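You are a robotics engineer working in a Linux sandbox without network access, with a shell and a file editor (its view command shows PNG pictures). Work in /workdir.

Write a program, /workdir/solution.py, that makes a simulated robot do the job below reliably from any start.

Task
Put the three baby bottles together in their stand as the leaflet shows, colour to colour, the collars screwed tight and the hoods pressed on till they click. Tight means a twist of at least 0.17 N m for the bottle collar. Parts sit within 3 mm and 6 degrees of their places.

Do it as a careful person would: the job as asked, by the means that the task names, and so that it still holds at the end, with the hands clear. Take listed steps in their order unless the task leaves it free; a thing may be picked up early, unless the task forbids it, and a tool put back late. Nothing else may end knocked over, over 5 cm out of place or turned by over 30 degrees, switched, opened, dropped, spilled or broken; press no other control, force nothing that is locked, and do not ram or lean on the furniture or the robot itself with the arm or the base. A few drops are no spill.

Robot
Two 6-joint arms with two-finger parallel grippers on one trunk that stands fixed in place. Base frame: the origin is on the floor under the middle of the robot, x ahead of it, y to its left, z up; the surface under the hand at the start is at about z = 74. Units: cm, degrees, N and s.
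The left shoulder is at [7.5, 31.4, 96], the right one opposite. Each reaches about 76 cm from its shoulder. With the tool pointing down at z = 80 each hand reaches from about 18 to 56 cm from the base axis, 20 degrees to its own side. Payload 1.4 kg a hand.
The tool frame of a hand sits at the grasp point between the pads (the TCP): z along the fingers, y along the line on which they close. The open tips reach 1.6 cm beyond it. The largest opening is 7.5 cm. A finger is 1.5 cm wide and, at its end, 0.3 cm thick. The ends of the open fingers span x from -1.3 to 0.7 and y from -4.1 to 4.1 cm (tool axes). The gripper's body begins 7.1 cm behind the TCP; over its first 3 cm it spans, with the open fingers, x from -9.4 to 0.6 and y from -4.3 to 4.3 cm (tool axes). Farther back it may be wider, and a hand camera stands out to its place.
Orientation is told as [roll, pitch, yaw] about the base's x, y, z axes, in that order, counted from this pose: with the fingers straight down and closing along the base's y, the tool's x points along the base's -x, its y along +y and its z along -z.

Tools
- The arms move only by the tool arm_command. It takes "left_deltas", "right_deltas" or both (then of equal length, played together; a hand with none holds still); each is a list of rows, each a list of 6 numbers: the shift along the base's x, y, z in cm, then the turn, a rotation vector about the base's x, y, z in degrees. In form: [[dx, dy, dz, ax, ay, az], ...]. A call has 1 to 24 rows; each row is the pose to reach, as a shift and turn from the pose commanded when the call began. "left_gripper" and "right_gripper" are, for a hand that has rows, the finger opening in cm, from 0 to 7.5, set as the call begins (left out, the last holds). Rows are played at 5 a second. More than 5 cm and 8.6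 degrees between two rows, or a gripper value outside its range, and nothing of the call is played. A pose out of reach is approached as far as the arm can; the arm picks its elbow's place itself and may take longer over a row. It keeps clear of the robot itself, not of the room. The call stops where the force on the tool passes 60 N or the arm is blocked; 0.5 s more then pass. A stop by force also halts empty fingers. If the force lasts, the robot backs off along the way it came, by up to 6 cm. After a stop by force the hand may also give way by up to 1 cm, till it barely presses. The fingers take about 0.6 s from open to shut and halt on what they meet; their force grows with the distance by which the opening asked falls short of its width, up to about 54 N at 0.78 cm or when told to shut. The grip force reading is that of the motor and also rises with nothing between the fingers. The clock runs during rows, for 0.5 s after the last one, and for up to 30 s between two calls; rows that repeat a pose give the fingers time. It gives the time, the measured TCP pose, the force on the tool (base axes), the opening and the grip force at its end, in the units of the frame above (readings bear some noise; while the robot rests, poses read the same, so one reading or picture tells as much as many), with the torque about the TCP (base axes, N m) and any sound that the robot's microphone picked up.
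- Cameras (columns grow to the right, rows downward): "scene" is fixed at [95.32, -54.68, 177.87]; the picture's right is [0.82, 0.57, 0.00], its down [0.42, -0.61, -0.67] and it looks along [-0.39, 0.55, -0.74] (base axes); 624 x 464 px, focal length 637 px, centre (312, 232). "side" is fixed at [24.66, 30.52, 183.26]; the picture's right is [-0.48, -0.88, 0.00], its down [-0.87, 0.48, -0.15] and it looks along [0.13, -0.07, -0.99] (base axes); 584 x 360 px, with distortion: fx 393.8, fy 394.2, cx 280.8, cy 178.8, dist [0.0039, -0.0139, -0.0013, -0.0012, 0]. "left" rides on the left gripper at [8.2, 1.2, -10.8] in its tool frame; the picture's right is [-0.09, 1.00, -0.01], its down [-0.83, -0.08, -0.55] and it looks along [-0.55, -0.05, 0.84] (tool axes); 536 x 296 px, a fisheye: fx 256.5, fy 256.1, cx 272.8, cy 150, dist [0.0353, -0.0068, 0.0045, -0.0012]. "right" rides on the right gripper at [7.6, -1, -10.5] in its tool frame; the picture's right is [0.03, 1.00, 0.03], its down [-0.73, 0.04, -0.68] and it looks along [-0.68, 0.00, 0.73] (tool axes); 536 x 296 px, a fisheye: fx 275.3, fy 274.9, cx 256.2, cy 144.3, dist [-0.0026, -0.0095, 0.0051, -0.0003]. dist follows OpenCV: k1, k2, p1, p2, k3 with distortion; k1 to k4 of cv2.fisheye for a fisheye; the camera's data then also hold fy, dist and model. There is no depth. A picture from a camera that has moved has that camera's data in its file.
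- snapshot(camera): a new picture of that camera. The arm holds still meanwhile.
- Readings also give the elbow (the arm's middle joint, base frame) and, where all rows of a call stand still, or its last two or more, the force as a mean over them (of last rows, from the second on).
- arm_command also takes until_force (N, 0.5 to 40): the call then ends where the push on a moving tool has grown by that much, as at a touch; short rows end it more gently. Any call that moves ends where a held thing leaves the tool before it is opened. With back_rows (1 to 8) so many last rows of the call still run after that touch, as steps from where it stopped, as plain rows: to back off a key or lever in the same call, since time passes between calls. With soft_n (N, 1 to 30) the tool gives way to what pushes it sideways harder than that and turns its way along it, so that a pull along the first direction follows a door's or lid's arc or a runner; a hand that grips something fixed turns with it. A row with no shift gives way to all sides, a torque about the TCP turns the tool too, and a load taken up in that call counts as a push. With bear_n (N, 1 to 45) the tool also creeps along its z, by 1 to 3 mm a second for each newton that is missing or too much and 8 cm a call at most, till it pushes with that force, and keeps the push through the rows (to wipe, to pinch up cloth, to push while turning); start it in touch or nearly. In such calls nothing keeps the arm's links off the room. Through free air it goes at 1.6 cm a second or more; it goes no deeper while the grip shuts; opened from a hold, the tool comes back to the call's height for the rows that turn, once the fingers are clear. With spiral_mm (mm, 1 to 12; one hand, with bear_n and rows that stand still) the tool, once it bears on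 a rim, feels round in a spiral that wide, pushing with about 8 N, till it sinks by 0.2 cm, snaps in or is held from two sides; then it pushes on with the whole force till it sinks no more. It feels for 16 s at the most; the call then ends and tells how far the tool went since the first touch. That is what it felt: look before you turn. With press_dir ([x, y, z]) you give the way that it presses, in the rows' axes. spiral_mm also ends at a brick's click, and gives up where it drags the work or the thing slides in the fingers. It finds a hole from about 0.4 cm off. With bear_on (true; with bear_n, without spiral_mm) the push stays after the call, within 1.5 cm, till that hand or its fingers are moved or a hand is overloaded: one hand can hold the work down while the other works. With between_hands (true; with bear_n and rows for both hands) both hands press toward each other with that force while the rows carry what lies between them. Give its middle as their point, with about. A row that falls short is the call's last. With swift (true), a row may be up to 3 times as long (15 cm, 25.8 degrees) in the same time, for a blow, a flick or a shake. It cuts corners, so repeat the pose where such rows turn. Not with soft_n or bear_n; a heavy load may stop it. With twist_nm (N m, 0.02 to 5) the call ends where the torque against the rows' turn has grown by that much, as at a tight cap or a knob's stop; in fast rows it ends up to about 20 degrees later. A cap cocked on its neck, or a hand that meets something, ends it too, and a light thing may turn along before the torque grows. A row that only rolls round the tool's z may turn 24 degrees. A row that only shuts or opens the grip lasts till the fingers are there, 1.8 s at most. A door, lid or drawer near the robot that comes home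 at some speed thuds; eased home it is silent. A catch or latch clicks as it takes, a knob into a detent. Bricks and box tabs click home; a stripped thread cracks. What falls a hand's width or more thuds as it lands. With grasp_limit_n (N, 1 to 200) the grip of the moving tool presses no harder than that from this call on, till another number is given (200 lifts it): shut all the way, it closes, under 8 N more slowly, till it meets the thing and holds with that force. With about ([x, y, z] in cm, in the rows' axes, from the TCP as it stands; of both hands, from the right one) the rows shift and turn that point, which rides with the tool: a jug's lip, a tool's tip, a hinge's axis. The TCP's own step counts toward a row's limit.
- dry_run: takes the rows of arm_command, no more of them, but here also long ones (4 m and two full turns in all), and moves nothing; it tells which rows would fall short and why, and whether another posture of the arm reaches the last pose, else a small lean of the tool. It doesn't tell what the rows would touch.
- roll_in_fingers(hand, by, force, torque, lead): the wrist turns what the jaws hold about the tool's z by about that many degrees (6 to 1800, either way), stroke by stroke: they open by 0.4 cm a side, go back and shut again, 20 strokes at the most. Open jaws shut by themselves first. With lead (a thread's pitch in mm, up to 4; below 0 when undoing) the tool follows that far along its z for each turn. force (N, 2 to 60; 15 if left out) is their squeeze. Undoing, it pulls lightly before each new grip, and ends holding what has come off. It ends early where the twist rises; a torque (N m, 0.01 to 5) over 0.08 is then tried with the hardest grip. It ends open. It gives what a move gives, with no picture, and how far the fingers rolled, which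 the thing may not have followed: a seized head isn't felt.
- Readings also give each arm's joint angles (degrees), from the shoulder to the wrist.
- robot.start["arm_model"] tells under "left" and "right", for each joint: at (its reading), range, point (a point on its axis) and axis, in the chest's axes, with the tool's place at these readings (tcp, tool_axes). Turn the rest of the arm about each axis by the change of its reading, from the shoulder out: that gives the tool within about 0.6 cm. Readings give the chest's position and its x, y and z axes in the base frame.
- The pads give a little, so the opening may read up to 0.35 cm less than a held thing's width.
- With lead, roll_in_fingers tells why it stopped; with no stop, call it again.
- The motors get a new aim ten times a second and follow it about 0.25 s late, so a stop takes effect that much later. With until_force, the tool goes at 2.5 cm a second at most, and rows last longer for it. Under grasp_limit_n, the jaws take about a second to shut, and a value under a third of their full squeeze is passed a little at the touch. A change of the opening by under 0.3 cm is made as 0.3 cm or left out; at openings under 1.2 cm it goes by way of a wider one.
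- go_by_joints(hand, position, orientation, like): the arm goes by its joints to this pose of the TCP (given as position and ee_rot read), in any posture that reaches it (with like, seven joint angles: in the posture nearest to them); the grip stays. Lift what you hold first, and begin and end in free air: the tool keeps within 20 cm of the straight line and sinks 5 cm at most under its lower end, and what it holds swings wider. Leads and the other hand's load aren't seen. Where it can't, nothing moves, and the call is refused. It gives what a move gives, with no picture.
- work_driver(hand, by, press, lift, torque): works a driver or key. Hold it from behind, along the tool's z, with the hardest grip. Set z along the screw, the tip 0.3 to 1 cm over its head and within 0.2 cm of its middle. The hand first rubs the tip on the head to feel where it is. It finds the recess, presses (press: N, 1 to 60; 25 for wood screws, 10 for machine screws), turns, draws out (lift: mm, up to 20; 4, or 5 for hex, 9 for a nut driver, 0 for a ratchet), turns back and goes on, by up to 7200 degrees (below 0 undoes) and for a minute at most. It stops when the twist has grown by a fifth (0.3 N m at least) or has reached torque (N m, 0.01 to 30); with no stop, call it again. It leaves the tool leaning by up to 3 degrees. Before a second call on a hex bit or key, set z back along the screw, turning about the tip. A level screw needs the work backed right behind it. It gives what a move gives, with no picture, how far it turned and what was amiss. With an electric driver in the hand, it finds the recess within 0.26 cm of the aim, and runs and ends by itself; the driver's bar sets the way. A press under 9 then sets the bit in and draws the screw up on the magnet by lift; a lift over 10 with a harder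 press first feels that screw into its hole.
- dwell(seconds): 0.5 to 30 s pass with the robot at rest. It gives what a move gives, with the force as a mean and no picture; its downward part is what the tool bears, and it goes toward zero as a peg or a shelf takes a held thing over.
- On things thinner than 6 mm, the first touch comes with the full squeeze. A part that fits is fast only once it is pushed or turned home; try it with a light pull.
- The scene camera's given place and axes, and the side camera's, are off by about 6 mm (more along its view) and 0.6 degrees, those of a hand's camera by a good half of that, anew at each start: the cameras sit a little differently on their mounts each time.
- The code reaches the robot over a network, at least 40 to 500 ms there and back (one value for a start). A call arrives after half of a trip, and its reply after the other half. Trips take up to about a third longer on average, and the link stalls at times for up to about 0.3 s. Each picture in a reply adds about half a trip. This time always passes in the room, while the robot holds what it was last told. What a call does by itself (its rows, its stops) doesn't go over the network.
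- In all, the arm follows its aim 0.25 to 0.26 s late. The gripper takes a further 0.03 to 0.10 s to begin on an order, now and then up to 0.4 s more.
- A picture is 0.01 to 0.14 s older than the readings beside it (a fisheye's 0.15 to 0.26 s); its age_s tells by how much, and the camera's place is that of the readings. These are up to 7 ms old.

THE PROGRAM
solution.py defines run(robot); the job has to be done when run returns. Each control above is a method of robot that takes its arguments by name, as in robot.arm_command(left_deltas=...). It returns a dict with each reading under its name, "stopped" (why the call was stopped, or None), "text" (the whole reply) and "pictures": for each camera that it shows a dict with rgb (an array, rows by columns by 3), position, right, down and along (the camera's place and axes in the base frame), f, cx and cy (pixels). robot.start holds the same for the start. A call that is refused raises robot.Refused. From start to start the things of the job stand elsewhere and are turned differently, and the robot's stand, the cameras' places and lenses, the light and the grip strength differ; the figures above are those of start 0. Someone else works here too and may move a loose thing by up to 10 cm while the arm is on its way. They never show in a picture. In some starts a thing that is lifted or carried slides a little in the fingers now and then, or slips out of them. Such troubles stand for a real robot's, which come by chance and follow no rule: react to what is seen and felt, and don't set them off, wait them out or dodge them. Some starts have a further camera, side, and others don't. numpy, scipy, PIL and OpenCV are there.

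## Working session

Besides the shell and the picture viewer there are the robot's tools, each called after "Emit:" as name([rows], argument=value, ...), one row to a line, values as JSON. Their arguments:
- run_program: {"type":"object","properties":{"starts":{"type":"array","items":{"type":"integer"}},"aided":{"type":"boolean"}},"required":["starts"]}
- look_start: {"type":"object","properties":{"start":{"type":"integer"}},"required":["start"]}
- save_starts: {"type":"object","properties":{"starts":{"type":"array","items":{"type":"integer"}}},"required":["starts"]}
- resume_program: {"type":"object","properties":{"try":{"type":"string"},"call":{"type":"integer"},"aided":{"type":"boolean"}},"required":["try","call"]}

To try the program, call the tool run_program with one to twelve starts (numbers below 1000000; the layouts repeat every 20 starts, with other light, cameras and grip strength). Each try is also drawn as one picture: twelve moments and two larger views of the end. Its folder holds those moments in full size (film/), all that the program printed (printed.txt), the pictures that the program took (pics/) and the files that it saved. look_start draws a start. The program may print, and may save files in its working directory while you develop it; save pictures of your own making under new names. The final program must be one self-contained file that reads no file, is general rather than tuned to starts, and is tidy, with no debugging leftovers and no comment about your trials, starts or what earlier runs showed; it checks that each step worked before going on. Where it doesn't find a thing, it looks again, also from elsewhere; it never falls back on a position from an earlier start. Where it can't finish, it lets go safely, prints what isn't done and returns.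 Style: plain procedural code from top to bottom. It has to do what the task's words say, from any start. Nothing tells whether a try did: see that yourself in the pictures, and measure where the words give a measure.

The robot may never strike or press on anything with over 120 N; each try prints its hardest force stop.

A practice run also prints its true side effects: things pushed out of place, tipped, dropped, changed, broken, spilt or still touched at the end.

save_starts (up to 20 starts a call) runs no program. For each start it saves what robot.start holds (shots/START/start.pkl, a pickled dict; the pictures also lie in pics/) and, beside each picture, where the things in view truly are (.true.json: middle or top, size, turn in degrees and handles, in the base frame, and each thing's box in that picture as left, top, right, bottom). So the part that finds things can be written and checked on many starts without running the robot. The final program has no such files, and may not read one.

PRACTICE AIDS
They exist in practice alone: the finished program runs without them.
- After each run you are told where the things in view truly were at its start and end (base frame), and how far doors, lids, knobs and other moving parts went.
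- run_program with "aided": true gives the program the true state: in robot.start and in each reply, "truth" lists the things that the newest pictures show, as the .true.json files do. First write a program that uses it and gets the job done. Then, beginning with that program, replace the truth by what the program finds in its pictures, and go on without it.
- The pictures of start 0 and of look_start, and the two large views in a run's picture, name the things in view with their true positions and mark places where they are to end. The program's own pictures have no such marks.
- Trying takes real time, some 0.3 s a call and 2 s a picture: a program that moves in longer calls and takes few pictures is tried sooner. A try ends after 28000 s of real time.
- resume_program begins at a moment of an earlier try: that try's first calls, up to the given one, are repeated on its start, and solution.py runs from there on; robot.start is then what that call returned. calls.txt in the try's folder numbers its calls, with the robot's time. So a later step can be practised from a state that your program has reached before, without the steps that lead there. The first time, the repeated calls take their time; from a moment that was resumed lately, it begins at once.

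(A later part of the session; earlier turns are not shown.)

```bash
cd /workdir && cat src/c_move.py src/d_see.py
```

```text
# ================================================================ moving

def take_reading(reply):
    """Note the newest reading, and follow each joint's play and drift."""
    LINK["now"] = reply
    LINK["clicks"] += any(sound in str(reply.get("heard")) for sound in ("snap", "click"))
    for hand, arm in ARM.items():
        axes = Rotation.from_euler("xyz", reply[hand + "_ee_rot"], degrees=True).as_matrix()
        q = inverse(hand, np.array(reply[hand + "_position"], float), axes @ TOOL_DOWN)
        if q is None:
            continue
        step = q - arm["q"]
        step[np.abs(step) < np.radians(0.02)] = 0
        arm["q"] = q
        arm["play"] = np.clip(arm["play"] - step / PLAY_WIDTH, -1, 1)
        keep = np.exp(-np.sqrt(np.abs(step) / np.radians(8)))
        rows = arm["index"][DRIFT]
        cov = BELIEF["cov"]
        arm["cal"][DRIFT] *= keep
        cov[rows] *= keep[:, None]
        cov[:, rows] *= keep
        cov[rows, rows] += (1 - keep ** 2) * CALIBRATION_SD[DRIFT] ** 2


def jaw_width(hand):
    return LINK["now"][hand + "_gripper_width"]


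def wrench(hand):
    return np.r_[LINK["now"][hand + "_force"], LINK["now"][hand + "_moment"]]


def anchor(hand):
    """After a call that ended early: make the motors aim at the very pose that they read."""
    now, robot = LINK["now"], LINK["robot"]
    ARM[hand]["aim"] = ARM[hand]["q"]
    try:
        take_reading(robot.go_by_joints(hand=hand, position=now[hand + "_position"],
                                        orientation=now[hand + "_ee_rot"], like=now[hand + "_joint angles"]))
    except robot.Refused:
        pass


def play_aims(hand, aims, opening=None, **options):
    """Send the motors' aim through these joint angles, one row each."""
    arm = ARM[hand]
    for first in range(0, len(aims), 24):
        part = aims[first:first + 24]
        point, axes = forward(hand, arm["aim"])
        rows = []
        for aim in part:
            row_point, row_axes = forward(hand, aim)
            rows.append(np.r_[row_point - point, np.degrees(turn_vector(row_axes @ axes.T))].tolist())
        order = {hand + "_deltas": rows, **options}
        if opening is not None:
            order[hand + "_gripper"] = float(opening)
        reply = LINK["robot"].arm_command(**order)
        take_reading(reply)
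        arm["aim"] = np.array(part[-1])
        if reply["stopped"] or any("out of reach" in key for key in reply):
            for each in HANDS:
                anchor(each)
            raise Trouble(reply["stopped"] or "the %s arm fell short of a pose" % hand)


def in_rows(hand, waypoints, speed, start=None):
    """Rows from the present aim, or from start, through these joint angles, at most speed cm apart."""
    rows, last = [], ARM[hand]["aim"] if start is None else start
    for goal in waypoints:
        count = 1
        while True:
            steps = np.linspace(last, goal, count + 1)
            poses = [forward(hand, q) for q in steps]
            worst = max(max(np.linalg.norm(b[0] - a[0]) / speed,
                            np.linalg.norm(turn_vector(b[1] @ a[1].T)) / np.radians(7.5))
                        for a, b in zip(poses, poses[1:]))
            if worst <= 1:
                break
            count = max(count + 1, int(count * worst))
        rows += list(steps[1:])
        last = goal
    return rows


def line_joints(hand, start, goal, spacing):
    """Joint angles along the straight line between two poses; None if it leaves the reach."""
    twist = turn_vector(goal[1] @ start[1].T)
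    length = max(np.linalg.norm(goal[0] - start[0]) / spacing, np.linalg.norm(twist) / np.radians(6.5))
    count = max(1, int(np.ceil(length)))
    path = [joints_for(hand, start[0] + k * (goal[0] - start[0]), turn(k * twist) @ start[1],
                       0.03 if k == 1 else 0.01) for k in np.linspace(0, 1, count + 1)[1:]]
    return None if any(q is None for q in path) else path


def with_lead(hand, path, share=0.75):
    """Aims that lead each moving joint by its friction and its play, so that it keeps to the path."""
    arm = ARM[hand]
    slack = arm["cal"][PLAY]
    last, side, aims = arm["q"] + slack * arm["play"], np.zeros(6), []
    for q in path:
        moves = np.abs(q - last) > np.radians(0.05)
        side = np.where(moves, np.sign(q - last), side)
        last = np.where(moves, q, last)
        aims.append(np.where(side == 0, arm["q"], q + side * (slack + share * DEAD_BAND)))
    return aims


def follow(hand, path, opening=None):
    play_aims(hand, in_rows(hand, with_lead(hand, path), 4.8), opening)


def eased_aim(hand):
    """The present aim, taken back so far that no joint is about to slip."""
    arm = ARM[hand]
    return arm["q"] + np.clip(arm["aim"] - arm["q"], -0.4 * DEAD_BAND, 0.4 * DEAD_BAND)


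def settle(hand, point, axes, within, lever=PAD, movable=1):
    """Bring the point that rides at lever from the TCP to its place, by the fewest slips of the joints."""
    arm, goal = ARM[hand], joints_for(hand, point, axes, 0.0)
    if goal is None:
        return
    motion = jacobian(hand, goal).T
    effect = np.c_[(100 * motion[:, :3] + np.cross(motion[:, 3:], axes @ lever)) * [1, 1, 0.5], 2.5 * motion[:, 3:]]
    for nudge in range(14):
        slack = arm["cal"][PLAY]
        miss = (goal - arm["q"] - slack * arm["play"]) * movable
        nearest = np.round((miss + slack * (np.sign(miss) + arm["play"])) / SLIP)
        slips = np.array(list(itertools.product(*({0, n - 1, n, n + 1} for n in nearest)))) * movable
        moves = slips * SLIP + slack * (np.clip(arm["play"] - slips * SLIP / PLAY_WIDTH, -1, 1) - arm["play"])
        best = slips[np.argmin(np.linalg.norm((moves - miss) @ effect, axis=1) + 0.012 * (slips != 0).sum(1))]
        if np.linalg.norm(miss @ effect) <= within * (1 + nudge / 12) or not best.any():
            return
        side = np.sign(best)
        lead = np.clip((arm["aim"] - arm["q"]) * side + 0.45 * SLIP, 0.85 * DEAD_BAND, 2.5 * DEAD_BAND)
        aim = np.where(best == 0, eased_aim(hand), arm["q"] + side * (lead - SLIP) + best * SLIP)
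        play_aims(hand, in_rows(hand, [np.clip(aim, LOWER, UPPER)], 0.8))


def swung_up(hand, point, axes, height):
    """The pose from which the shoulder alone lowers the hand by this height to the given one."""
    q = joints_for(hand, point, axes)
    if q is None:
        raise Trouble("the %s hand cannot reach a pose" % hand)
    q = q + SHOULDER_ONLY * height / (100 * jacobian(hand, q)[2, 1])
    return true_hand(hand, ARM[hand]["cal"], q, weight_torques(hand, q), 0.0)


def go(hand, point, axes, speed=3.5, within=None, opening=None, lever=PAD):
    """Move the hand in a straight line; with within, end that close to the pose."""
    path = line_joints(hand, hand_pose(hand), (point, axes), speed)
    if path is None:
        raise Trouble("the %s hand cannot reach a pose" % hand)
    follow(hand, path, opening)
    if within is not None:
        settle(hand, point, axes, within, lever)


def rise(hand, height):
    point, axes = hand_pose(hand)
    go(hand, point + height * UP, axes, speed=1.5)


def set_jaws(hand, opening, force=200, rows=5):
    """Open or shut the jaws. A soft part's first touch may end the call, which is then made again."""
    for _ in range(3):
        try:
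            return play_aims(hand, in_rows(hand, [eased_aim(hand)] * rows, 2.0), opening, grasp_limit_n=force)
        except Trouble:
            pass
    raise Trouble("the %s jaws do not come to rest" % hand)


def bearing_down(hand, q, force):
    """The aim that makes the hand at q push down with this force."""
    return q - jacobian(hand, q)[2] * force / STIFFNESS


def press(hand, force):
    """Push down where the hand is; a force of zero lets the arm relax."""
    play_aims(hand, in_rows(hand, [bearing_down(hand, ARM[hand]["q"], force)], 0.8))

# ================================================================ pictures

def project(shot, points):
    """Pixels of points given in a hand camera's frame."""
    radius = np.hypot(points[..., 0], points[..., 1]) + 1e-9
    angle = np.arctan2(radius, points[..., 2])
    scale = angle * np.polyval(np.r_[shot["dist"][::-1], 1], angle ** 2) / radius
    return points[..., :2] * scale[..., None] * [shot["f"], shot["fy"]] + [shot["cx"], shot["cy"]]


def rays(shot, pixels):
    """Unit rays of pixels, in a hand camera's frame."""
    plane = (np.asarray(pixels, float) - [shot["cx"], shot["cy"]]) / [shot["f"], shot["fy"]]
    bent = np.linalg.norm(plane, axis=-1, keepdims=True) + 1e-9
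    angle = bent
    for _ in range(5):
        angle = bent / np.polyval(np.r_[shot["dist"][::-1], 1], angle ** 2)
    return np.concatenate([plane / bent * np.sin(angle), np.cos(angle)], axis=-1)


def sample(image, pixels):
    flat = pixels.astype(np.float32).reshape(len(pixels), -1, 2)
    values = cv2.remap(image, flat[..., 0], flat[..., 1], cv2.INTER_LINEAR,
                       borderMode=cv2.BORDER_REPLICATE)
    return values.reshape(pixels.shape[:-1] + image.shape[2:])


def picture_pose(picture):
    u, _, v = np.linalg.svd(np.c_[picture["right"], picture["down"], picture["along"]])
    return np.array(picture["position"], float), u @ v


def take_shot(hand):
    """A picture of a hand's camera, with the arm's state when it was taken."""
    arm = ARM[hand]
    shot = dict(LINK["robot"].snapshot(camera=hand)["pictures"][hand])
    place, axes = picture_pose(shot)
    tool = axes @ arm["mount"][1].T
    q = inverse(hand, place - tool @ arm["mount"][0], tool)
    q = arm["q"] if q is None else q
    shot.update(hand=hand, q=q, torques=weight_torques(hand, q), play=arm["play"].copy(),
                opening=jaw_width(hand))
    return develop(shot)


def develop(shot):
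    """Add the colour and edge images that the fits work on."""
    lab = cv2.cvtColor(shot["rgb"].astype(np.float32) / 255, cv2.COLOR_RGB2Lab)
    smooth = cv2.GaussianBlur(lab * np.float32([0.8, 1, 1]), (0, 0), 0.7)
    gx = cv2.Scharr(smooth, cv2.CV_32F, 1, 0) / 32
    gy = cv2.Scharr(smooth, cv2.CV_32F, 0, 1) / 32
    xx, yy, xy = (gx * gx).sum(2), (gy * gy).sum(2), (gx * gy).sum(2)
    grain = cv2.GaussianBlur(np.dstack([xx - yy, 2 * xy]) / (xx + yy + 4)[..., None], (0, 0), 0.8)
    shot.update(lab=lab, smooth=smooth, grain=grain, free=free_view(shot))
    return shot


def camera_pose(shot, holder=None, cal=None):
    """The camera's place and axes: in the table frame, or in its own hand's if that is the holder."""
    arm = ARM[shot["hand"]]
    cal = arm["cal"] if cal is None else cal
    place = arm["mount"][0] + cal[MOUNT][:3]
    axes = turn(cal[MOUNT][3:]) @ arm["mount"][1]
    if holder:
        return place, axes
    point, tool = true_hand(shot["hand"], cal, shot["q"], shot["torques"], shot["play"])
    return point + tool @ place, tool @ axes


def camera_jacobian(shot, holder):
    """Shift and turn of the camera per unit of each calibration value."""
    key = ("jacobian", holder)
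    if key not in shot:
        cal = ARM[shot["hand"]]["cal"]
        place, axes = camera_pose(shot, holder)
        columns = []
        for change in np.eye(len(cal)) * 1e-4:
            new_place, new_axes = camera_pose(shot, holder, cal + change)
            spin = new_axes @ axes.T
            columns.append(np.r_[new_place - place, spin[2, 1], spin[0, 2], spin[1, 0]] / 1e-4)
        shot[key] = np.array(columns).T
    return shot[key]


def free_view(shot):
    """Where the picture is not taken up by the hand itself."""
    place, axes = camera_pose(shot, shot["hand"])
    taken = np.zeros(shot["rgb"].shape[:2], np.uint8)
    for corners in hand_hulls(shot["opening"]):
        share = np.linspace(0, 1, 9)[:, None, None, None]
        points = (corners[:, None] * share + corners[None] * (1 - share)).reshape(-1, 3)
        pixels = np.round(project(shot, (points - place) @ axes)).astype(np.int32)
        cv2.fillConvexPoly(taken, cv2.convexHull(pixels), 1)
    taken = cv2.dilate(taken, np.ones((5, 5), np.uint8))
    taken[:4] = taken[-4:] = taken[:, :4] = taken[:, -4:] = 1
    return taken == 0


def in_view(shot, points):
    """Which points in the camera's frame are in the picture and not behind the hand."""
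    pixels = np.clip(np.round(project(shot, points)), 0, np.array(shot["free"].shape[::-1]) - 1).astype(int)
    return shot["free"][pixels[..., 1], pixels[..., 0]] & (unit(points)[..., 2] > 0.52)


def hand_hulls(opening):
    """Corners of the fingers' sections and of the gripper's body, in the tool frame."""
    hulls = []
    for side, pair in itertools.product((-1, 1), zip(FINGER, FINGER[1:])):
        hulls.append(np.array([[x, side * (opening / 2 + y), z] for z, far, *faces in pair
                               for x in (FINGER_BACK, far) for y in faces]))
    wide = max(opening / 2 + FINGER[-1, 3], 4.3)
    return hulls + [np.array(list(itertools.product((-9.4, FINGER_BACK), (-wide, wide), (-11, -6.1))))]


# ================================================================ outlines of the parts

def circle(radius, height, step):
    """Points of a level circle, their tangents and their outward directions."""
    count = max(12, int(2 * np.pi * radius / step))
    angles = (np.arange(count) + 0.5) * 2 * np.pi / count
    out = np.c_[np.cos(angles), np.sin(angles), np.zeros(count)]
    return out * radius + height * UP, np.cross(UP, out), out


def hidden_by(profile, points, eye, grow):
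    """Which points a round part hides from the eye; all in that part's frame."""
    low, high = profile[:, 1].min(), profile[:, 1].max()
    reach = np.hypot(profile[:, 0].max(), (high - low) / 2)
    towards = eye - points
    distance = np.linalg.norm(towards, axis=1, keepdims=True)
    towards = towards / distance
    nearest = ((UP * (low + high) / 2 - points) * towards).sum(1, keepdims=True)
    along = np.clip(nearest + np.linspace(-reach, reach, int(reach * 12)), 0.05, distance)
    probes = points[:, None] + along[..., None] * towards[:, None]
    wall = np.interp(probes[..., 2], profile[1:-1, 1], profile[1:-1, 0])
    return ((probes[..., 2] > low - grow) & (probes[..., 2] < high + grow)
            & (np.hypot(probes[..., 0], probes[..., 1]) < wall + grow)).any(1)


def round_outline(kind, eye, step):
    """Points, tangents and outward normals of the edges that the eye sees on a round part."""
    profile = PROFILE[kind]
    edges = np.diff(profile, axis=0)
    normals = unit(np.c_[edges[:, 1], -edges[:, 0]])
    away, side = np.hypot(eye[0], eye[1]) + 1e-9, np.arctan2(eye[1], eye[0])
    pieces = []
    for k, ((radius, height), edge, normal) in enumerate(zip(profile, edges, normals)):
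        cosine = (radius * normal[0] - normal[1] * (eye[2] - height)) / (normal[0] * away + 1e-9)
        if abs(cosine) < 1:
            for angle in (side + np.arccos(cosine), side - np.arccos(cosine)):
                out = np.array([np.cos(angle), np.sin(angle), 0])
                start, run = radius * out + height * UP, edge[0] * out + edge[1] * UP
                count = int(np.linalg.norm(np.cross(run, unit(eye - start))) / step + 0.5)
< truncated lines 336-348 >
...[shown], tangents[shown], out[shown]))
    points, tangents, out = (np.concatenate(column) for column in zip(*pieces))
    shown = ~hidden_by(profile, points, eye, -0.05)
    return points[shown], tangents[shown], out[shown]


def stand_outline(eye, step):
    """The rims of the stand's holes and its outline."""
    pieces = []
    for k in (-1, 0, 1):
        points, tangents, out = circle(HOLE_RADIUS, STAND_SIZE[2], step)
        pieces.append((points + [k * HOLE_PITCH, 0, 0], tangents, out))
    for axis, sign in itertools.product((0, 1), (-1, 1)):
        out, along = sign * np.eye(3)[axis], np.eye(3)[1 - axis]
        places = np.arange(0.4 - STAND_SIZE[1 - axis], STAND_SIZE[1 - axis] - 0.3, 1.5 * step)[:, None]
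        height = 0 if eye @ out > STAND_SIZE[axis] else STAND_SIZE[2]
        pieces.append((out * STAND_SIZE[axis] + places * along + height * UP,
                       np.tile(along, (len(places), 1)), np.tile(out, (len(places), 1))))
    return [np.concatenate(column) for column in zip(*pieces)]


def finger_outline(opening):
    """The outer edge, the tip and the inner edge of both open fingers, in the tool frame."""
    pieces = []
    for side in (-1, 1):
        outer = [[FINGER_BACK, side * (opening / 2 + y), z] for z, _, _, y in FINGER[:5]]
        inner = [[far, side * (opening / 2 + y), z] for z, far, y, _ in FINGER[:4]]
        tip = [FINGER_BACK, side * opening / 2, FINGER[0, 0]]
        for line, out in ((outer, side), ([tip] + inner, -side)):
            for start, end in zip(np.array(line), np.array(line[1:])):
                count = max(1, int(np.linalg.norm(end - start) / 0.15))
                share = (np.arange(count)[:, None] + 0.5) / count
                pieces.append((start + share * (end - start), np.tile(unit(end - start), (count, 1)),
                               np.tile([0.0, out, 0.0], (count, 1))))
    return [np.concatenate(column) for column in zip(*pieces)]


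def seen_from(shot, thing):
    """A thing's origin and axes in the camera's frame; the jaws may have squashed the axes."""
    place, axes = camera_pose(shot, thing["holder"])
    squash = np.clip(shot["opening"] / GRIP[thing["kind"]][1], 0.65, 1) if thing.get("gripped") else 1
    return axes.T @ (thing["at"] - place), axes.T @ np.diag([1, squash, 1]) @ thing["axes"]


def in_sight(shot, things):
    """The things that could show in this picture, each with its pose in the camera's frame."""
    return [(thing, *seen_from(shot, thing)) for thing in things
            if thing["shown"] and thing["holder"] in (None, shot["hand"])]


def behind_boxes(shot, points):
    """Which points, in the camera's frame, the stand or the rack hides."""
    place, axes = camera_pose(shot)
    hidden = np.zeros(len(points), bool)
    for origin, box_axes, low, high in BOXES.values():
        eye, towards = (place - origin) @ box_axes, points @ axes.T @ box_axes + 1e-9
        crossings = np.sort([(low + 0.5 - eye) / towards, (high - 0.5 - eye) / towards], axis=0)
        hidden |= np.maximum(crossings[0].max(1), 0) < np.minimum(crossings[1].min(1), 1)
    return hidden


def visible_edges(shot, thing, origin, axes, others):
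    """A thing's unhidden edges in the camera's frame, and the share of its outline that they are."""
    eye = -np.linalg.solve(axes, origin)
    step = 2.5 * np.linalg.norm(origin + 2 * axes[:, 2]) / shot["f"]
    points, tangents, out = (stand_outline(eye, step) if thing["kind"] == "stand"
                             else round_outline(thing["kind"], eye, step))
    hung = thing["kind"] == "vent" and not thing["holder"] and thing["at"][2] > 5
    shown = points[:, 2] >= (0 if hung else -np.inf)
    total = max(shown.sum(), 1)
    points, tangents, out = points @ axes.T + origin, tangents @ axes.T, out @ axes.T
    shown &= in_view(shot, points) & ~behind_boxes(shot, points)
    for other, other_origin, other_axes in others:
        if other is thing or other["kind"] == "stand" or not shown.any():
            continue
        profile = PROFILE[other["kind"]]
        middle = other_origin + other_axes[:, 2] * (profile[0, 1] + profile[-1, 1]) / 2
        near = shown & (np.linalg.norm(np.cross(unit(points), middle), axis=1) < np.ptp(profile[:, 1]) / 2 + 3)
        if near.any():
            into = np.linalg.inv(other_axes)
            shown[near] = ~hidden_by(profile, (points[near] - other_origin) @ into.T, -into @ other_origin, 0.1)
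    return points[shown], tangents[shown], out[shown], shown.sum() / total


# ================================================================ fitting outlines to pictures

def edge_pixels(shot, points, tangents, out):
    """Pixels of edge points, the edges' outward normals, and the pixels moved per cm."""
    pixels = project(shot, points)
    slopes = (project(shot, points[:, None] + np.eye(3) * 1e-3) - pixels[:, None]) / 1e-3
    normals = unit(np.einsum("nij,ni->nj", slopes, tangents)[:, ::-1] * [1, -1])
    across = np.einsum("nij,nj->ni", slopes, normals)
    sign = np.where((across * out).sum(1) < 0, -1, 1)[:, None]
    return pixels, normals * sign, across * sign


def best_shift(shot, pixels, normals, spread):
    """The shift of an outline, within its expected spread, that lays it best on the picture's edges."""
    reach = int(min(3 * np.sqrt(np.linalg.eigvalsh(spread)[1]) + 1, 36))
    stride = 1 + reach // 14
    grid = np.arange(-(reach // stride), reach // stride + 1) * stride
    shifts = np.stack(np.meshgrid(grid, grid), -1).reshape(-1, 2)
    some = slice(None, None, 1 + len(pixels) // 90)
    nx, ny = normals[some].T
    grain = sample(shot["grain"], pixels[some, None] + shifts)
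    score = np.einsum("nsk,kn->s", grain, np.array([nx * nx - ny * ny, 2 * nx * ny])) / len(nx)
    unlikely = np.einsum("si,ij,sj->s", shifts, np.linalg.inv(spread + np.eye(2)), shifts)
    return shifts[np.argmax(score - 0.012 * unlikely)]


def find_edges(shot, pixels, normals, reach):
    """Along each normal: the offset of the likeliest edge and its weight."""
    offsets = np.arange(-reach - 1, reach + 1.01, 0.5)
    values = sample(shot["smooth"], pixels[:, None] + offsets[:, None] * normals[:, None])
    slope = np.linalg.norm(values[:, 2:] - values[:, :-2], axis=2)
    before, middle, after, offsets = slope[:, :-2], slope[:, 1:-1], slope[:, 2:], offsets[2:-2]
    merit = np.where((middle >= before) & (middle > after), middle * np.exp(-0.5 * (offsets / reach) ** 2), 0)
    best = (np.arange(len(pixels)), merit.argmax(1))
    bend = np.minimum((before - 2 * middle + after)[best], -1e-6)
    strength = middle[best] * (merit[best] > 0)
    return (offsets[best[1]] + np.clip(0.25 * (before - after)[best] / bend, -0.5, 0.5),
            strength ** 2 / (strength ** 2 + 6))


def fit_edges(shot, edges, origin, cov):
    """Fit edges to the picture, given the covariance of their shift and turn about origin.

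    Gives that shift and turn, the information on it, and the share of the edges that matched.
    """
    points, tangents, out = edges
    prior = np.linalg.inv(cov + np.eye(6) * 1e-9)
    arms = points - origin
    centre = points.mean(0)
    slopes = (project(shot, centre + np.eye(3) * 1e-3) - project(shot, centre)).T / 1e-3
    lever = slopes @ np.c_[np.eye(3), np.cross(np.eye(3), centre - origin).T]
    trust = min(1.0, 30 / len(points)) / 0.35 ** 2
    change = np.zeros(6)
    pixels, normals, _ = edge_pixels(shot, points, tangents, out)
    spread = lever @ cov @ lever.T
    if np.trace(spread) > 0.7:
        shift = best_shift(shot, pixels, normals, spread)
        change = cov @ lever.T @ np.linalg.solve(spread + 0.1 * np.eye(2), shift)
    for reach in (3.0, 2.5, 2.0, 1.5) if np.trace(spread) > 0.7 else (2.0, 1.5):
        spin = turn(change[3:]).T
        pixels, normals, across = edge_pixels(shot, origin + change[:3] + arms @ spin, tangents @ spin, out @ spin)
        miss, weight = find_edges(shot, pixels, normals, reach)
        rows = np.c_[across, np.cross(arms @ spin, across)]
        step = np.zeros(6)
        for _ in range(3):
            robust = trust * weight / (1 + ((miss - rows @ step) / (0.35 * reach)) ** 2)
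            information = rows.T @ (rows * robust[:, None])
            step = np.linalg.solve(information + prior, rows.T @ (robust * miss) - prior @ change)
        change = change + step
    nx, ny = normals.T
    grain = sample(shot["grain"], pixels)
    aligned = grain[:, 0] * (nx * nx - ny * ny) + grain[:, 1] * 2 * nx * ny
    matched = (np.abs(miss - rows @ step) < 0.9) & (aligned > 0.15)
    glare = ~matched & (sample(shot["lab"], pixels)[:, 0] > 94)
    return change, information, matched.sum() / max((~glare).sum(), 0.6 * len(glare))


# ================================================================ the estimate

def new_rows(count):
    size = len(BELIEF["cov"])
    BELIEF["cov"] = np.pad(BELIEF["cov"], (0, count))
    return np.arange(size, size + count)


def forget(rows, deviations):
    """Make these values independent of all else, and uncertain by so much."""
    cov = BELIEF["cov"]
    cov[rows] = 0
    cov[:, rows] = 0
    cov[rows, rows] = np.square(deviations)


def put_thing(thing, at, axes, deviations, holder=None):
    """Say where a thing is taken to be: on the table's frame, or riding in a hand's."""
    thing.update(at=np.array(at, float), axes=axes, holder=holder, shown=True, gripped=False, usual=0)
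    forget(thing["index"], deviations)


def loosen(things, pivot, deviations):
    """Allow for these things having shifted, and turned about the pivot, as one."""
    rows = np.concatenate([thing["index"] for thing in things])
    motion = np.vstack([np.block([[np.eye(3), np.cross(np.eye(3), thing["at"] - pivot).T],
                                  [np.zeros((3, 3)), np.eye(3)]]) for thing in things]) * deviations
    BELIEF["cov"][np.ix_(rows, rows)] += motion @ motion.T


def sensitivity(shot, thing):
    """The rows of the estimate that a thing's look depends on, and how it moves with them."""
    place, axes = camera_pose(shot, thing["holder"])
    camera = camera_jacobian(shot, thing["holder"])
    moved = np.vstack([camera[:3] + np.cross(camera[3:].T, thing["at"] - place).T, camera[3:]])
    rows, slopes = ARM[shot["hand"]]["index"], -moved
    if "index" in thing:
        rows, slopes = np.r_[rows, thing["index"]], np.c_[slopes, np.eye(6)]
    return rows, np.kron(np.eye(2), axes.T) @ slopes


def absorb(rows, slopes, change, information):
    """Kalman update of arms and things with one fitted outline."""
    cov = BELIEF["cov"]
    link = cov[:, rows] @ slopes.T
    spread = slopes @ link[rows] + np.eye(6) * 1e-9
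    step = link @ np.linalg.solve(spread, change)
    cov -= link @ np.linalg.solve(np.eye(6) + information @ spread, information) @ link.T
    cov[:] = (cov + cov.T) / 2
    for arm in ARM.values():
        arm["cal"] += step[arm["index"]]
    for thing in THINGS:
        part = step[thing["index"]]
        thing["at"] = thing["at"] + part[:3]
        thing["axes"] = turn(part[3:]) @ thing["axes"]


def observe(shot, thing):
    """Fit one thing and learn from it. True if it is there, False if not, None if the picture doesn't tell."""
    origin, axes = seen_from(shot, thing)
    if unit(origin + 2 * axes[:, 2])[2] < 0.3:
        return None
    *edges, share = visible_edges(shot, thing, origin, axes, in_sight(shot, THINGS))
    if len(edges[0]) < 14 or share < 0.25:
        return None
    rows, slopes = sensitivity(shot, thing)
    cov = slopes @ BELIEF["cov"][np.ix_(rows, rows)] @ slopes.T
    change, information, match = fit_edges(shot, edges, origin, cov)
    thing["match"] = match
    if match < (0.45 if thing["kind"] == "bottle" or thing["holder"] else 0.55):
        return False if share > 0.6 and match < 0.33 else None
    absorb(rows, slopes, change, information * (0.3 if thing["kind"] == "bottle" else 1))
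    return True


def observe_fingers(shot):
    """Learn how the camera sits on the hand from where the open fingers show."""
    fingers = {"kind": "fingers", "at": np.zeros(3), "axes": np.eye(3), "holder": shot["hand"]}
    origin, axes = seen_from(shot, fingers)
    points, tangents, out = (column @ axes.T for column in finger_outline(shot["opening"]))
    rows, slopes = sensitivity(shot, fingers)
    cov = slopes @ BELIEF["cov"][np.ix_(rows, rows)] @ slopes.T
    fits = []
    for depth in (0, -1, 1, -2, 2):
        shift = unit(origin) * depth * np.sqrt(unit(origin) @ cov[:3, :3] @ unit(origin))
        change, information, match = fit_edges(shot, (points + origin + shift, tangents, out), origin + shift, cov)
        fits.append((match, change + np.r_[shift, 0, 0, 0], information))
    match, change, information = max(fits, key=lambda fit: fit[0])
    if match > 0.7:
        absorb(rows, slopes, change, information)
        shot["free"] = free_view(shot)


def look(hand, shot=None):
    """Take a picture and bring the estimate up to date with it."""
    shot = shot or take_shot(hand)
    order = sorted(in_sight(shot, THINGS), key=lambda seen: (
        seen[0]["kind"] == "bottle", np.trace(BELIEF["cov"][np.ix_(seen[0]["index"], seen[0]["index"])]) > 0.1,
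        seen[0]["kind"] != "stand", np.linalg.norm(seen[1])))
    for thing in THINGS:
        thing.update(seen=None, match=0)
    for thing, _, _ in order:
        thing["seen"] = observe(shot, thing)
        if thing["kind"] == "stand":
            BOXES["stand"] = (thing["at"], thing["axes"], STAND_SIZE * [-1, -1, 0], STAND_SIZE)
    return shot


def begin(robot):
    """Set up the arms' state from the first reading, and list the things in the order to search for them."""
    start = robot.start
    for state in (LINK, ARM, THINGS, BOXES, STACKS, DONE):
        state.clear()
    LINK.update(robot=robot, clicks=0)
    STACKS.update({colour: [] for colour in COLOURS})
    BELIEF["cov"] = np.zeros((0, 0))
    for hand in HANDS:
        point = np.array(start[hand + "_position"], float)
        tool = Rotation.from_euler("xyz", start[hand + "_ee_rot"], degrees=True).as_matrix() @ TOOL_DOWN
        place, axes = picture_pose(start["pictures"][hand])
        q = inverse(hand, point, tool)
        ARM[hand] = {"q": q, "aim": q, "open": 7.5, "play": np.zeros(6), "cal": CALIBRATION.copy(),
                     "index": new_rows(len(CALIBRATION)),
                     "mount": (tool.T @ (place - point), tool.T @ axes)}
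        forget(ARM[hand]["index"], CALIBRATION_SD)
    heights = [arm["index"][2] for arm in ARM.values()]
    BELIEF["cov"][np.ix_(heights, heights)] += 0.8 ** 2  # the table's height is shared by both arms
    for kind, colour in [*itertools.product(("collar", "hood", "teat", "bottle", "vent"), COLOURS), ("stand", "tan")]:
        THINGS.append({"kind": kind, "colour": "tan" if kind == "teat" else colour, "index": new_rows(6),
                       "at": np.zeros(3), "axes": np.eye(3), "holder": None, "shown": False})
    take_reading(start)
```

```bash
cd /workdir && cat src/a_head.py src/b_kin.py; sed -n 148,172p src/d_see.py
```

```text
"""Put three baby bottles together in their stand.

Frames: the robot is commanded in its base frame.  Everything else is worked out
in the table frame, which has the base frame's axes and z = 0 on the table top.
Lengths are in cm; angles are in radians unless a name or a comment says degrees.
"""
import itertools

import cv2
import numpy as np
from scipy.spatial.transform import Rotation

HANDS = ("left", "right")
OTHER = {"left": "right", "right": "left"}
COLOURS = ("green", "yellow", "pink")
UP = np.array([0.0, 0.0, 1.0])

# ---------------------------------------------------------------- the arms

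TABLE_HEIGHT = 74.0
SHOULDER = {"left": np.array([6.0, 30.0, 96.0]), "right": np.array([6.0, -30.0, 96.0])}
TOOL_DOWN = np.diag([-1.0, 1.0, -1.0])
WRIST_TO_TCP = np.array([4.4, 0.0, 16.635])
# Joints: swivel, shoulder, elbow, wrist pitch, wrist side, roll.
LOWER = np.radians([-140, -88, 25, -88, -88, -118])
UPPER = np.radians([140, 118, 175, 88, 88, 118])
DEAD_BAND = np.radians([0.2, 0.65, 0.6, 0.55, 0.5, 0.4])
SLIP = np.radians([0.24, 0.42, 0.4, 0.42, 0.36, 0.3])  # how far a joint jumps when it breaks loose
STIFFNESS = np.array([80.0, 80.0, 80.0, 10.0, 10.0, 10.0])  # N m per radian
PLAY_WIDTH = np.radians(0.17)
SHOULDER_ONLY = np.array([0, 1, 0, 0, 0, 0])

# Sections of a finger: tool z, how far it reaches along tool x, its inner and its outer face.
FINGER = np.array([[1.55, -0.5, 0.01, 0.17], [0.65, -1.4, 0.01, 0.33], [-0.5, -2.4, 0.04, 0.53],
                   [-1.5, -3.25, 0.11, 0.7], [-5.35, -8.2, 0.3, 2.35], [-6.15, -9.4, 0.3, 2.35]])
FINGER_BACK = 0.75
PAD = np.array([-0.1, 0.0, 0.8])  # where a held part's axis crosses the pads, in the tool frame
BEAM = (np.array([-12, -42, 8.5]), np.array([16, 42, 15.5]))  # corners of what the arms stand on

# High poses, as swivel (degrees), distance from the shoulder, pitch and twist (degrees).
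PARK = {"left": (35, 26, 5, 0), "right": (-25, 26, 5, 0)}
SURVEY = {"left": [(62, 24, 2, 10), (56, 36, 20, -10), (40, 44, 30, 10), (42, 30, 10, -15), (25, 22, -2, 10),
                   (26, 38, 22, -10), (16, 45, 32, 15), (8, 30, 10, 0), (-12, 36, 22, -10), (-12, 23, 0, 15),
                   (-45, 26, 5, -10), (-45, 38, 24, 10)],
          "right": [(10, 22, -3, 10), (12, 34, 16, -10), (38, 36, 18, 10), (38, 22, -3, -15),
                    (58, 30, 5, 5), (55, 38, 20, -15)]}

# What makes the true hand differ from the read one; the pictures estimate all of it.
BASE, OFFSET, SAG, PLAY, DRIFT, MOUNT = (slice(k, k + 6) for k in range(0, 36, 6))
CALIBRATION = np.r_[0, 0, -0.25, np.radians([0, -0.85, 0]),
                    np.radians([0, 0, 0.5, 0, 0, 0]),
                    np.radians([0, 0.05, -0.05, 0.55, 0.9, 0]),
                    np.radians([0.15, 0.05, 0.03, 0.03, 0.1, 0.05]),
                    np.zeros(12)]
CALIBRATION_SD = np.r_[1.0, 0.3, 0.3, np.radians([0.2, 0.35, 0.05]),
                       np.radians([0.5, 0.45, 0.6, 2.5, 1.9, 2.5]),
                       np.radians([0, 0.03, 0.12, 0.2, 0.3, 0]),
                       np.radians([0.03, 0.03, 0.02, 0.02, 0.03, 0.02]),
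                       np.radians([0.04, 0.05, 0.05, 0.07, 0.07, 0.07]),
                       0.32, 0.24, 0.4, np.radians([0.3, 0.3, 0.3])]

# ---------------------------------------------------------------- the parts

# Half outlines (radius, height) of the round parts, from the bottom up.
PROFILE = {
    "bottle": np.array([[0, 0], [2.26, 0], [2.54, 0.46], [2.55, 8.2], [2.49, 9.0], [2.24, 9.7],
                        [1.86, 10.4], [1.82, 12.2], [0, 12.2]]),
    "vent": np.array([[0, -8.55], [0.43, -8.55], [0.46, -3.1], [1.33, -0.85], [1.33, 0], [1.76, 0],
                      [1.76, 0.15], [0.84, 0.15], [0.84, 1.23], [0.68, 1.35], [0, 1.35]]),
    "teat": np.array([[0, 0], [1.77, 0], [1.77, 0.19], [1.3, 0.2], [1.34, 1.25], [1.18, 1.76],
                      [0.58, 2.58], [0.57, 3.02], [0.53, 3.52], [0.32, 3.79], [0, 3.8]]),
    "collar": np.array([[0, 0], [2.26, 0], [2.28, 1.1], [2.18, 1.48], [2.0, 2.08], [0, 2.08]]),
    "hood": np.array([[0, 0], [2.31, 0], [2.31, 2.42], [2.24, 3.19], [2.16, 3.77], [1.9, 4.22],
                      [1.68, 4.54], [1.21, 4.71], [0, 4.8]]),
}
# Further circles that show on a part: radius, height, and whether they lie on its top.
MARKINGS = {"bottle": [(2.56, 3.0, False), (2.56, 3.27, False), (2.56, 7.43, False), (2.56, 8.49, False),
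                       (1.5, 12.2, True)],
            "vent": [(0.36, 1.35, True)], "teat": [], "collar": [(1.33, 2.07, True)], "hood": []}
# The parts as stacks of cylinders (radius, bottom, top), for keeping clear of them.
SOLID = {"bottle": [(2.55, 0, 9.7), (1.9, 0, 12.2)], "vent": [(1.76, -0.8, 0.15), (0.84, -8.55, 1.35)],
         "teat": [(1.77, 0, 0.2), (1.34, 0, 1.9), (0.7, 0, 3.8)], "collar": [(2.28, 0, 2.1)],
         "hood": [(2.31, 0, 4.8)]}
STAND_SIZE = np.array([13.52, 4.51, 3.33])  # half length, half width, height
RACK_SIZE = np.array([11.0, 2.6, 10.0])
HOLE_PITCH, HOLE_RADIUS = 8.5, 2.59

# For the search: the part of the table to go through, the heights of what doesn't stand on the table itself,
# the circles (radius, height) by which such things are told, and those that show each kind's colour.
WORK_AREA = np.array([[16, -42], [76, 82]])
REST = {"vent": RACK_SIZE[2] + 0.05, "hole": STAND_SIZE[2]}
RIM = {"vent": (1.76, 0.1), "hole": (HOLE_RADIUS, 0)}
PAINT = {"collar": (2.1, 1.7), "hood": (2.0, 4.0), "teat": (1.0, 2.0), "bottle": (2.56, 7.95), "vent": (1.1, 0.3),
         "hole": (0, 0)}
SHADE = {"green": "green", "yellow": "yellow", "pink": "pink", "tan": "yellow"}
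LEAST_LIKENESS = {"collar": 0.5, "hood": 0.5, "teat": 0.48, "bottle": 0.33, "vent": 0.45, "hole": 0.45}

# The leaflet's order, and each part's height once it is in its place.
SEAT = {"bottle": 0.78, "vent": 13.0, "teat": 13.17, "collar": 11.62, "hood": 12.95}
# Heights of a part over its place: where it is lined up on its way down, where it has entered, where it is let go.
WAY_DOWN = {"bottle": (4.2, 2.2, 0.1), "vent": (9.6, 0.2, 0.2), "teat": (3.0, 0.7, 0.7),
            "collar": (6.4, 1.3, 0.5), "hood": (5.2, 0.3, 0.3)}
# Per kind: the fingertips' height on the part, the opening that it reads there,
# the opening to come with, and the squeeze in N.
GRIP = {"bottle": (7.0, 4.95, 7.5, 25), "vent": (0.35, 1.66, 4.0, 25), "teat": (0.6, 2.66, 4.5, 5),
        "collar": (0.3, 4.51, 6.2, 200), "hood": (1.2, 4.52, 6.4, 15)}
MOST_PITCH = {"bottle": 54, "vent": 58, "teat": 30, "collar": 34, "hood": 38}  # degrees, for putting a part in its place
ROUND_TEAT = 2.3  # the opening at which a held teat is round enough to go over the vent
THREAD, THREAD_LEAD = 560, 0.29 / 360  # degrees that run a collar down, and cm for each
TIGHT = 0.5  # N m as the wrist reads it, friction included; well over what the collar needs

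# The link to the robot with its newest reading, each arm's state, the things on the table,
# the fixed boxes to keep clear of, the parts in each hole, the covariance of all estimates, and the steps done.
LINK = {}
ARM = {}
THINGS = []
BOXES = {}
STACKS = {}
BELIEF = {}
DONE = set()


class Trouble(Exception):
    """A step could not be done."""

# ================================================================ geometry

def turn(vector):
    """Rotation matrix of a rotation vector."""
    return cv2.Rodrigues(np.asarray(vector, float))[0]


def turn_vector(matrix):
    return Rotation.from_matrix(matrix).as_rotvec()


def about(axis, angle):
    """Rotation matrix about the x, y or z axis (0, 1, 2)."""
    return turn(np.eye(3)[axis] * angle)


def unit(vector):
    return vector / (np.linalg.norm(vector, axis=-1, keepdims=True) + 1e-12)


def tool_axes(yaw, pitch):
    """Tool axes with level jaws, the fingers leaning forward by pitch from straight down."""
    return about(2, yaw) @ about(1, -pitch) @ TOOL_DOWN


def bearing(hand, point):
    return np.arctan2(point[1] - SHOULDER[hand][1], point[0] - SHOULDER[hand][0])


# ================================================================ kinematics

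def chain(hand, q):
    """Joint places and axes, the TCP and the tool axes in the base frame."""
    swivel = about(2, q[0])
    upper = swivel @ about(1, q[1])
    fore = upper @ about(1, q[2] - np.pi / 2)
    wrist = fore @ about(1, q[3] - np.pi / 2)
    palm = wrist @ about(0, q[4])
    tool = palm @ about(2, q[5]) @ TOOL_DOWN
    links = [SHOULDER[hand], swivel @ [2, 0, 0], upper @ [0, 0, 26.4], fore @ [24.5, 0, 6],
             wrist @ [0, 0, -7.395], np.zeros(3)]
    places = np.cumsum(links, axis=0)
    axes = np.array([UP, swivel[:, 1], swivel[:, 1], swivel[:, 1], wrist[:, 0], palm[:, 2]])
    return places, axes, places[5] + tool @ WRIST_TO_TCP, tool


def forward(hand, q):
    return chain(hand, q)[2:]


def inverse(hand, point, axes):
    """Joint angles for a pose in the base frame, or None beyond the arm's length."""
    wrist = point - axes @ WRIST_TO_TCP - SHOULDER[hand]
    swivel = np.arctan2(wrist[1], wrist[0])
    m = about(2, -swivel) @ axes @ TOOL_DOWN
    pitch = np.arctan2(m[0, 2], m[2, 2])
    x = np.hypot(wrist[0], wrist[1]) - 2 + 7.395 * np.sin(pitch)
    z = wrist[2] + 7.395 * np.cos(pitch)
    fore = np.hypot(24.5, 6)
    cosine = (x * x + z * z - 26.4 ** 2 - fore ** 2) / (2 * 26.4 * fore)
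    if abs(cosine) > 1:
        return None
    bend = np.arccos(cosine)
    shoulder = np.arctan2(x, z) - np.arctan2(fore * np.sin(bend), 26.4 + fore * cosine)
    elbow = bend + np.arctan2(6, 24.5)
    return np.array([swivel, shoulder, elbow, pitch - shoulder - elbow + np.pi,
                     np.arcsin(np.clip(-m[1, 2], -1, 1)), np.arctan2(m[1, 0], m[1, 1])])


def jacobian(hand, q):
    """Motion of the TCP (metres, radians) per radian of each joint."""
    places, axes, tcp, _ = chain(hand, q)
    return np.vstack([np.cross(axes, tcp - places).T / 100, axes.T])


def weight_torques(hand, q):
    """Roughly what the arm's own weight puts on each joint, in N m."""
    places, axes, _, tool = chain(hand, q)
    centres = np.array([places[0], places[1:3].mean(0), places[2:4].mean(0),
                        0.3 * places[3] + 0.7 * places[4], places[4] + tool @ [0, 0, 2],
                        places[4] + tool @ [1, 0, 8]])
    weights = -0.098 * np.array([0, 1.2, 0.9, 0.45, 0.4, 0.6])[:, None] * UP
    return np.array([axes[j] @ np.cross(centres[j:] - places[j], weights[j:]).sum(0)
                     for j in range(6)])


def joint_errors(cal, torques, play):
    return cal[OFFSET] + cal[SAG] * torques + cal[PLAY] * play + cal[DRIFT]


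def true_hand(hand, cal, q, torques, play):
    """The TCP and tool axes in the table frame, for joints that read q."""
    point, axes = forward(hand, q + joint_errors(cal, torques, play))
    lean = turn(cal[BASE][3:])
    return (SHOULDER[hand] + cal[BASE][:3] - TABLE_HEIGHT * UP + lean @ (point - SHOULDER[hand]),
            lean @ axes)


def hand_pose(hand):
    arm = ARM[hand]
    return true_hand(hand, arm["cal"], arm["q"], weight_torques(hand, arm["q"]), arm["play"])


def joints_for(hand, point, axes, margin=0.03):
    """What the joints must read for a pose in the table frame; None if it is out of reach."""
    cal = ARM[hand]["cal"]
    back = turn(-cal[BASE][3:])
    origin = SHOULDER[hand] + cal[BASE][:3] - TABLE_HEIGHT * UP
    q = inverse(hand, SHOULDER[hand] + back @ (point - origin), back @ axes)
    if q is None:
        return None
    q = q - joint_errors(cal, weight_torques(hand, q), 0.0)
    return q if np.all(q > LOWER + margin) and np.all(q < UPPER - margin) else None


        cosine = (radius * normal[0] - normal[1] * (eye[2] - height)) / (normal[0] * away + 1e-9)
        if abs(cosine) < 1:
            for angle in (side + np.arccos(cosine), side - np.arccos(cosine)):
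                out = np.array([np.cos(angle), np.sin(angle), 0])
                start, run = radius * out + height * UP, edge[0] * out + edge[1] * UP
                count = int(np.linalg.norm(np.cross(run, unit(eye - start))) / step + 0.5)
                share = (np.arange(count)[:, None] + 0.5) / max(count, 1)
                pieces.append((start + share * run, np.tile(unit(run), (count, 1)),
                               np.tile(normal[0] * out + normal[1] * UP, (count, 1))))
        if k and edges[k - 1, 0] * edge[1] > edges[k - 1, 1] * edge[0]:
            points, tangents, out = circle(radius, height, step)
            below, above = (n[0] * out + n[1] * UP for n in (normals[k - 1], normal))
            a, b = (((eye - points) * n).sum(1, keepdims=True) for n in (below, above))
            rim = (a * b < 0)[:, 0]
            pieces.append((points[rim], tangents[rim], unit(below * abs(b) + above * abs(a))[rim]))
    for radius, height, on_top in MARKINGS[kind]:
        points, tangents, out = circle(radius, height, step)
        shown = (unit(eye - points) * (UP if on_top else out)).sum(1) > 0.2
        pieces.append((points[shown], tangents[shown], out[shown]))
    points, tangents, out = (np.concatenate(column) for column in zip(*pieces))
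    shown = ~hidden_by(profile, points, eye, -0.05)
    return points[shown], tangents[shown], out[shown]


def stand_outline(eye, step):
```

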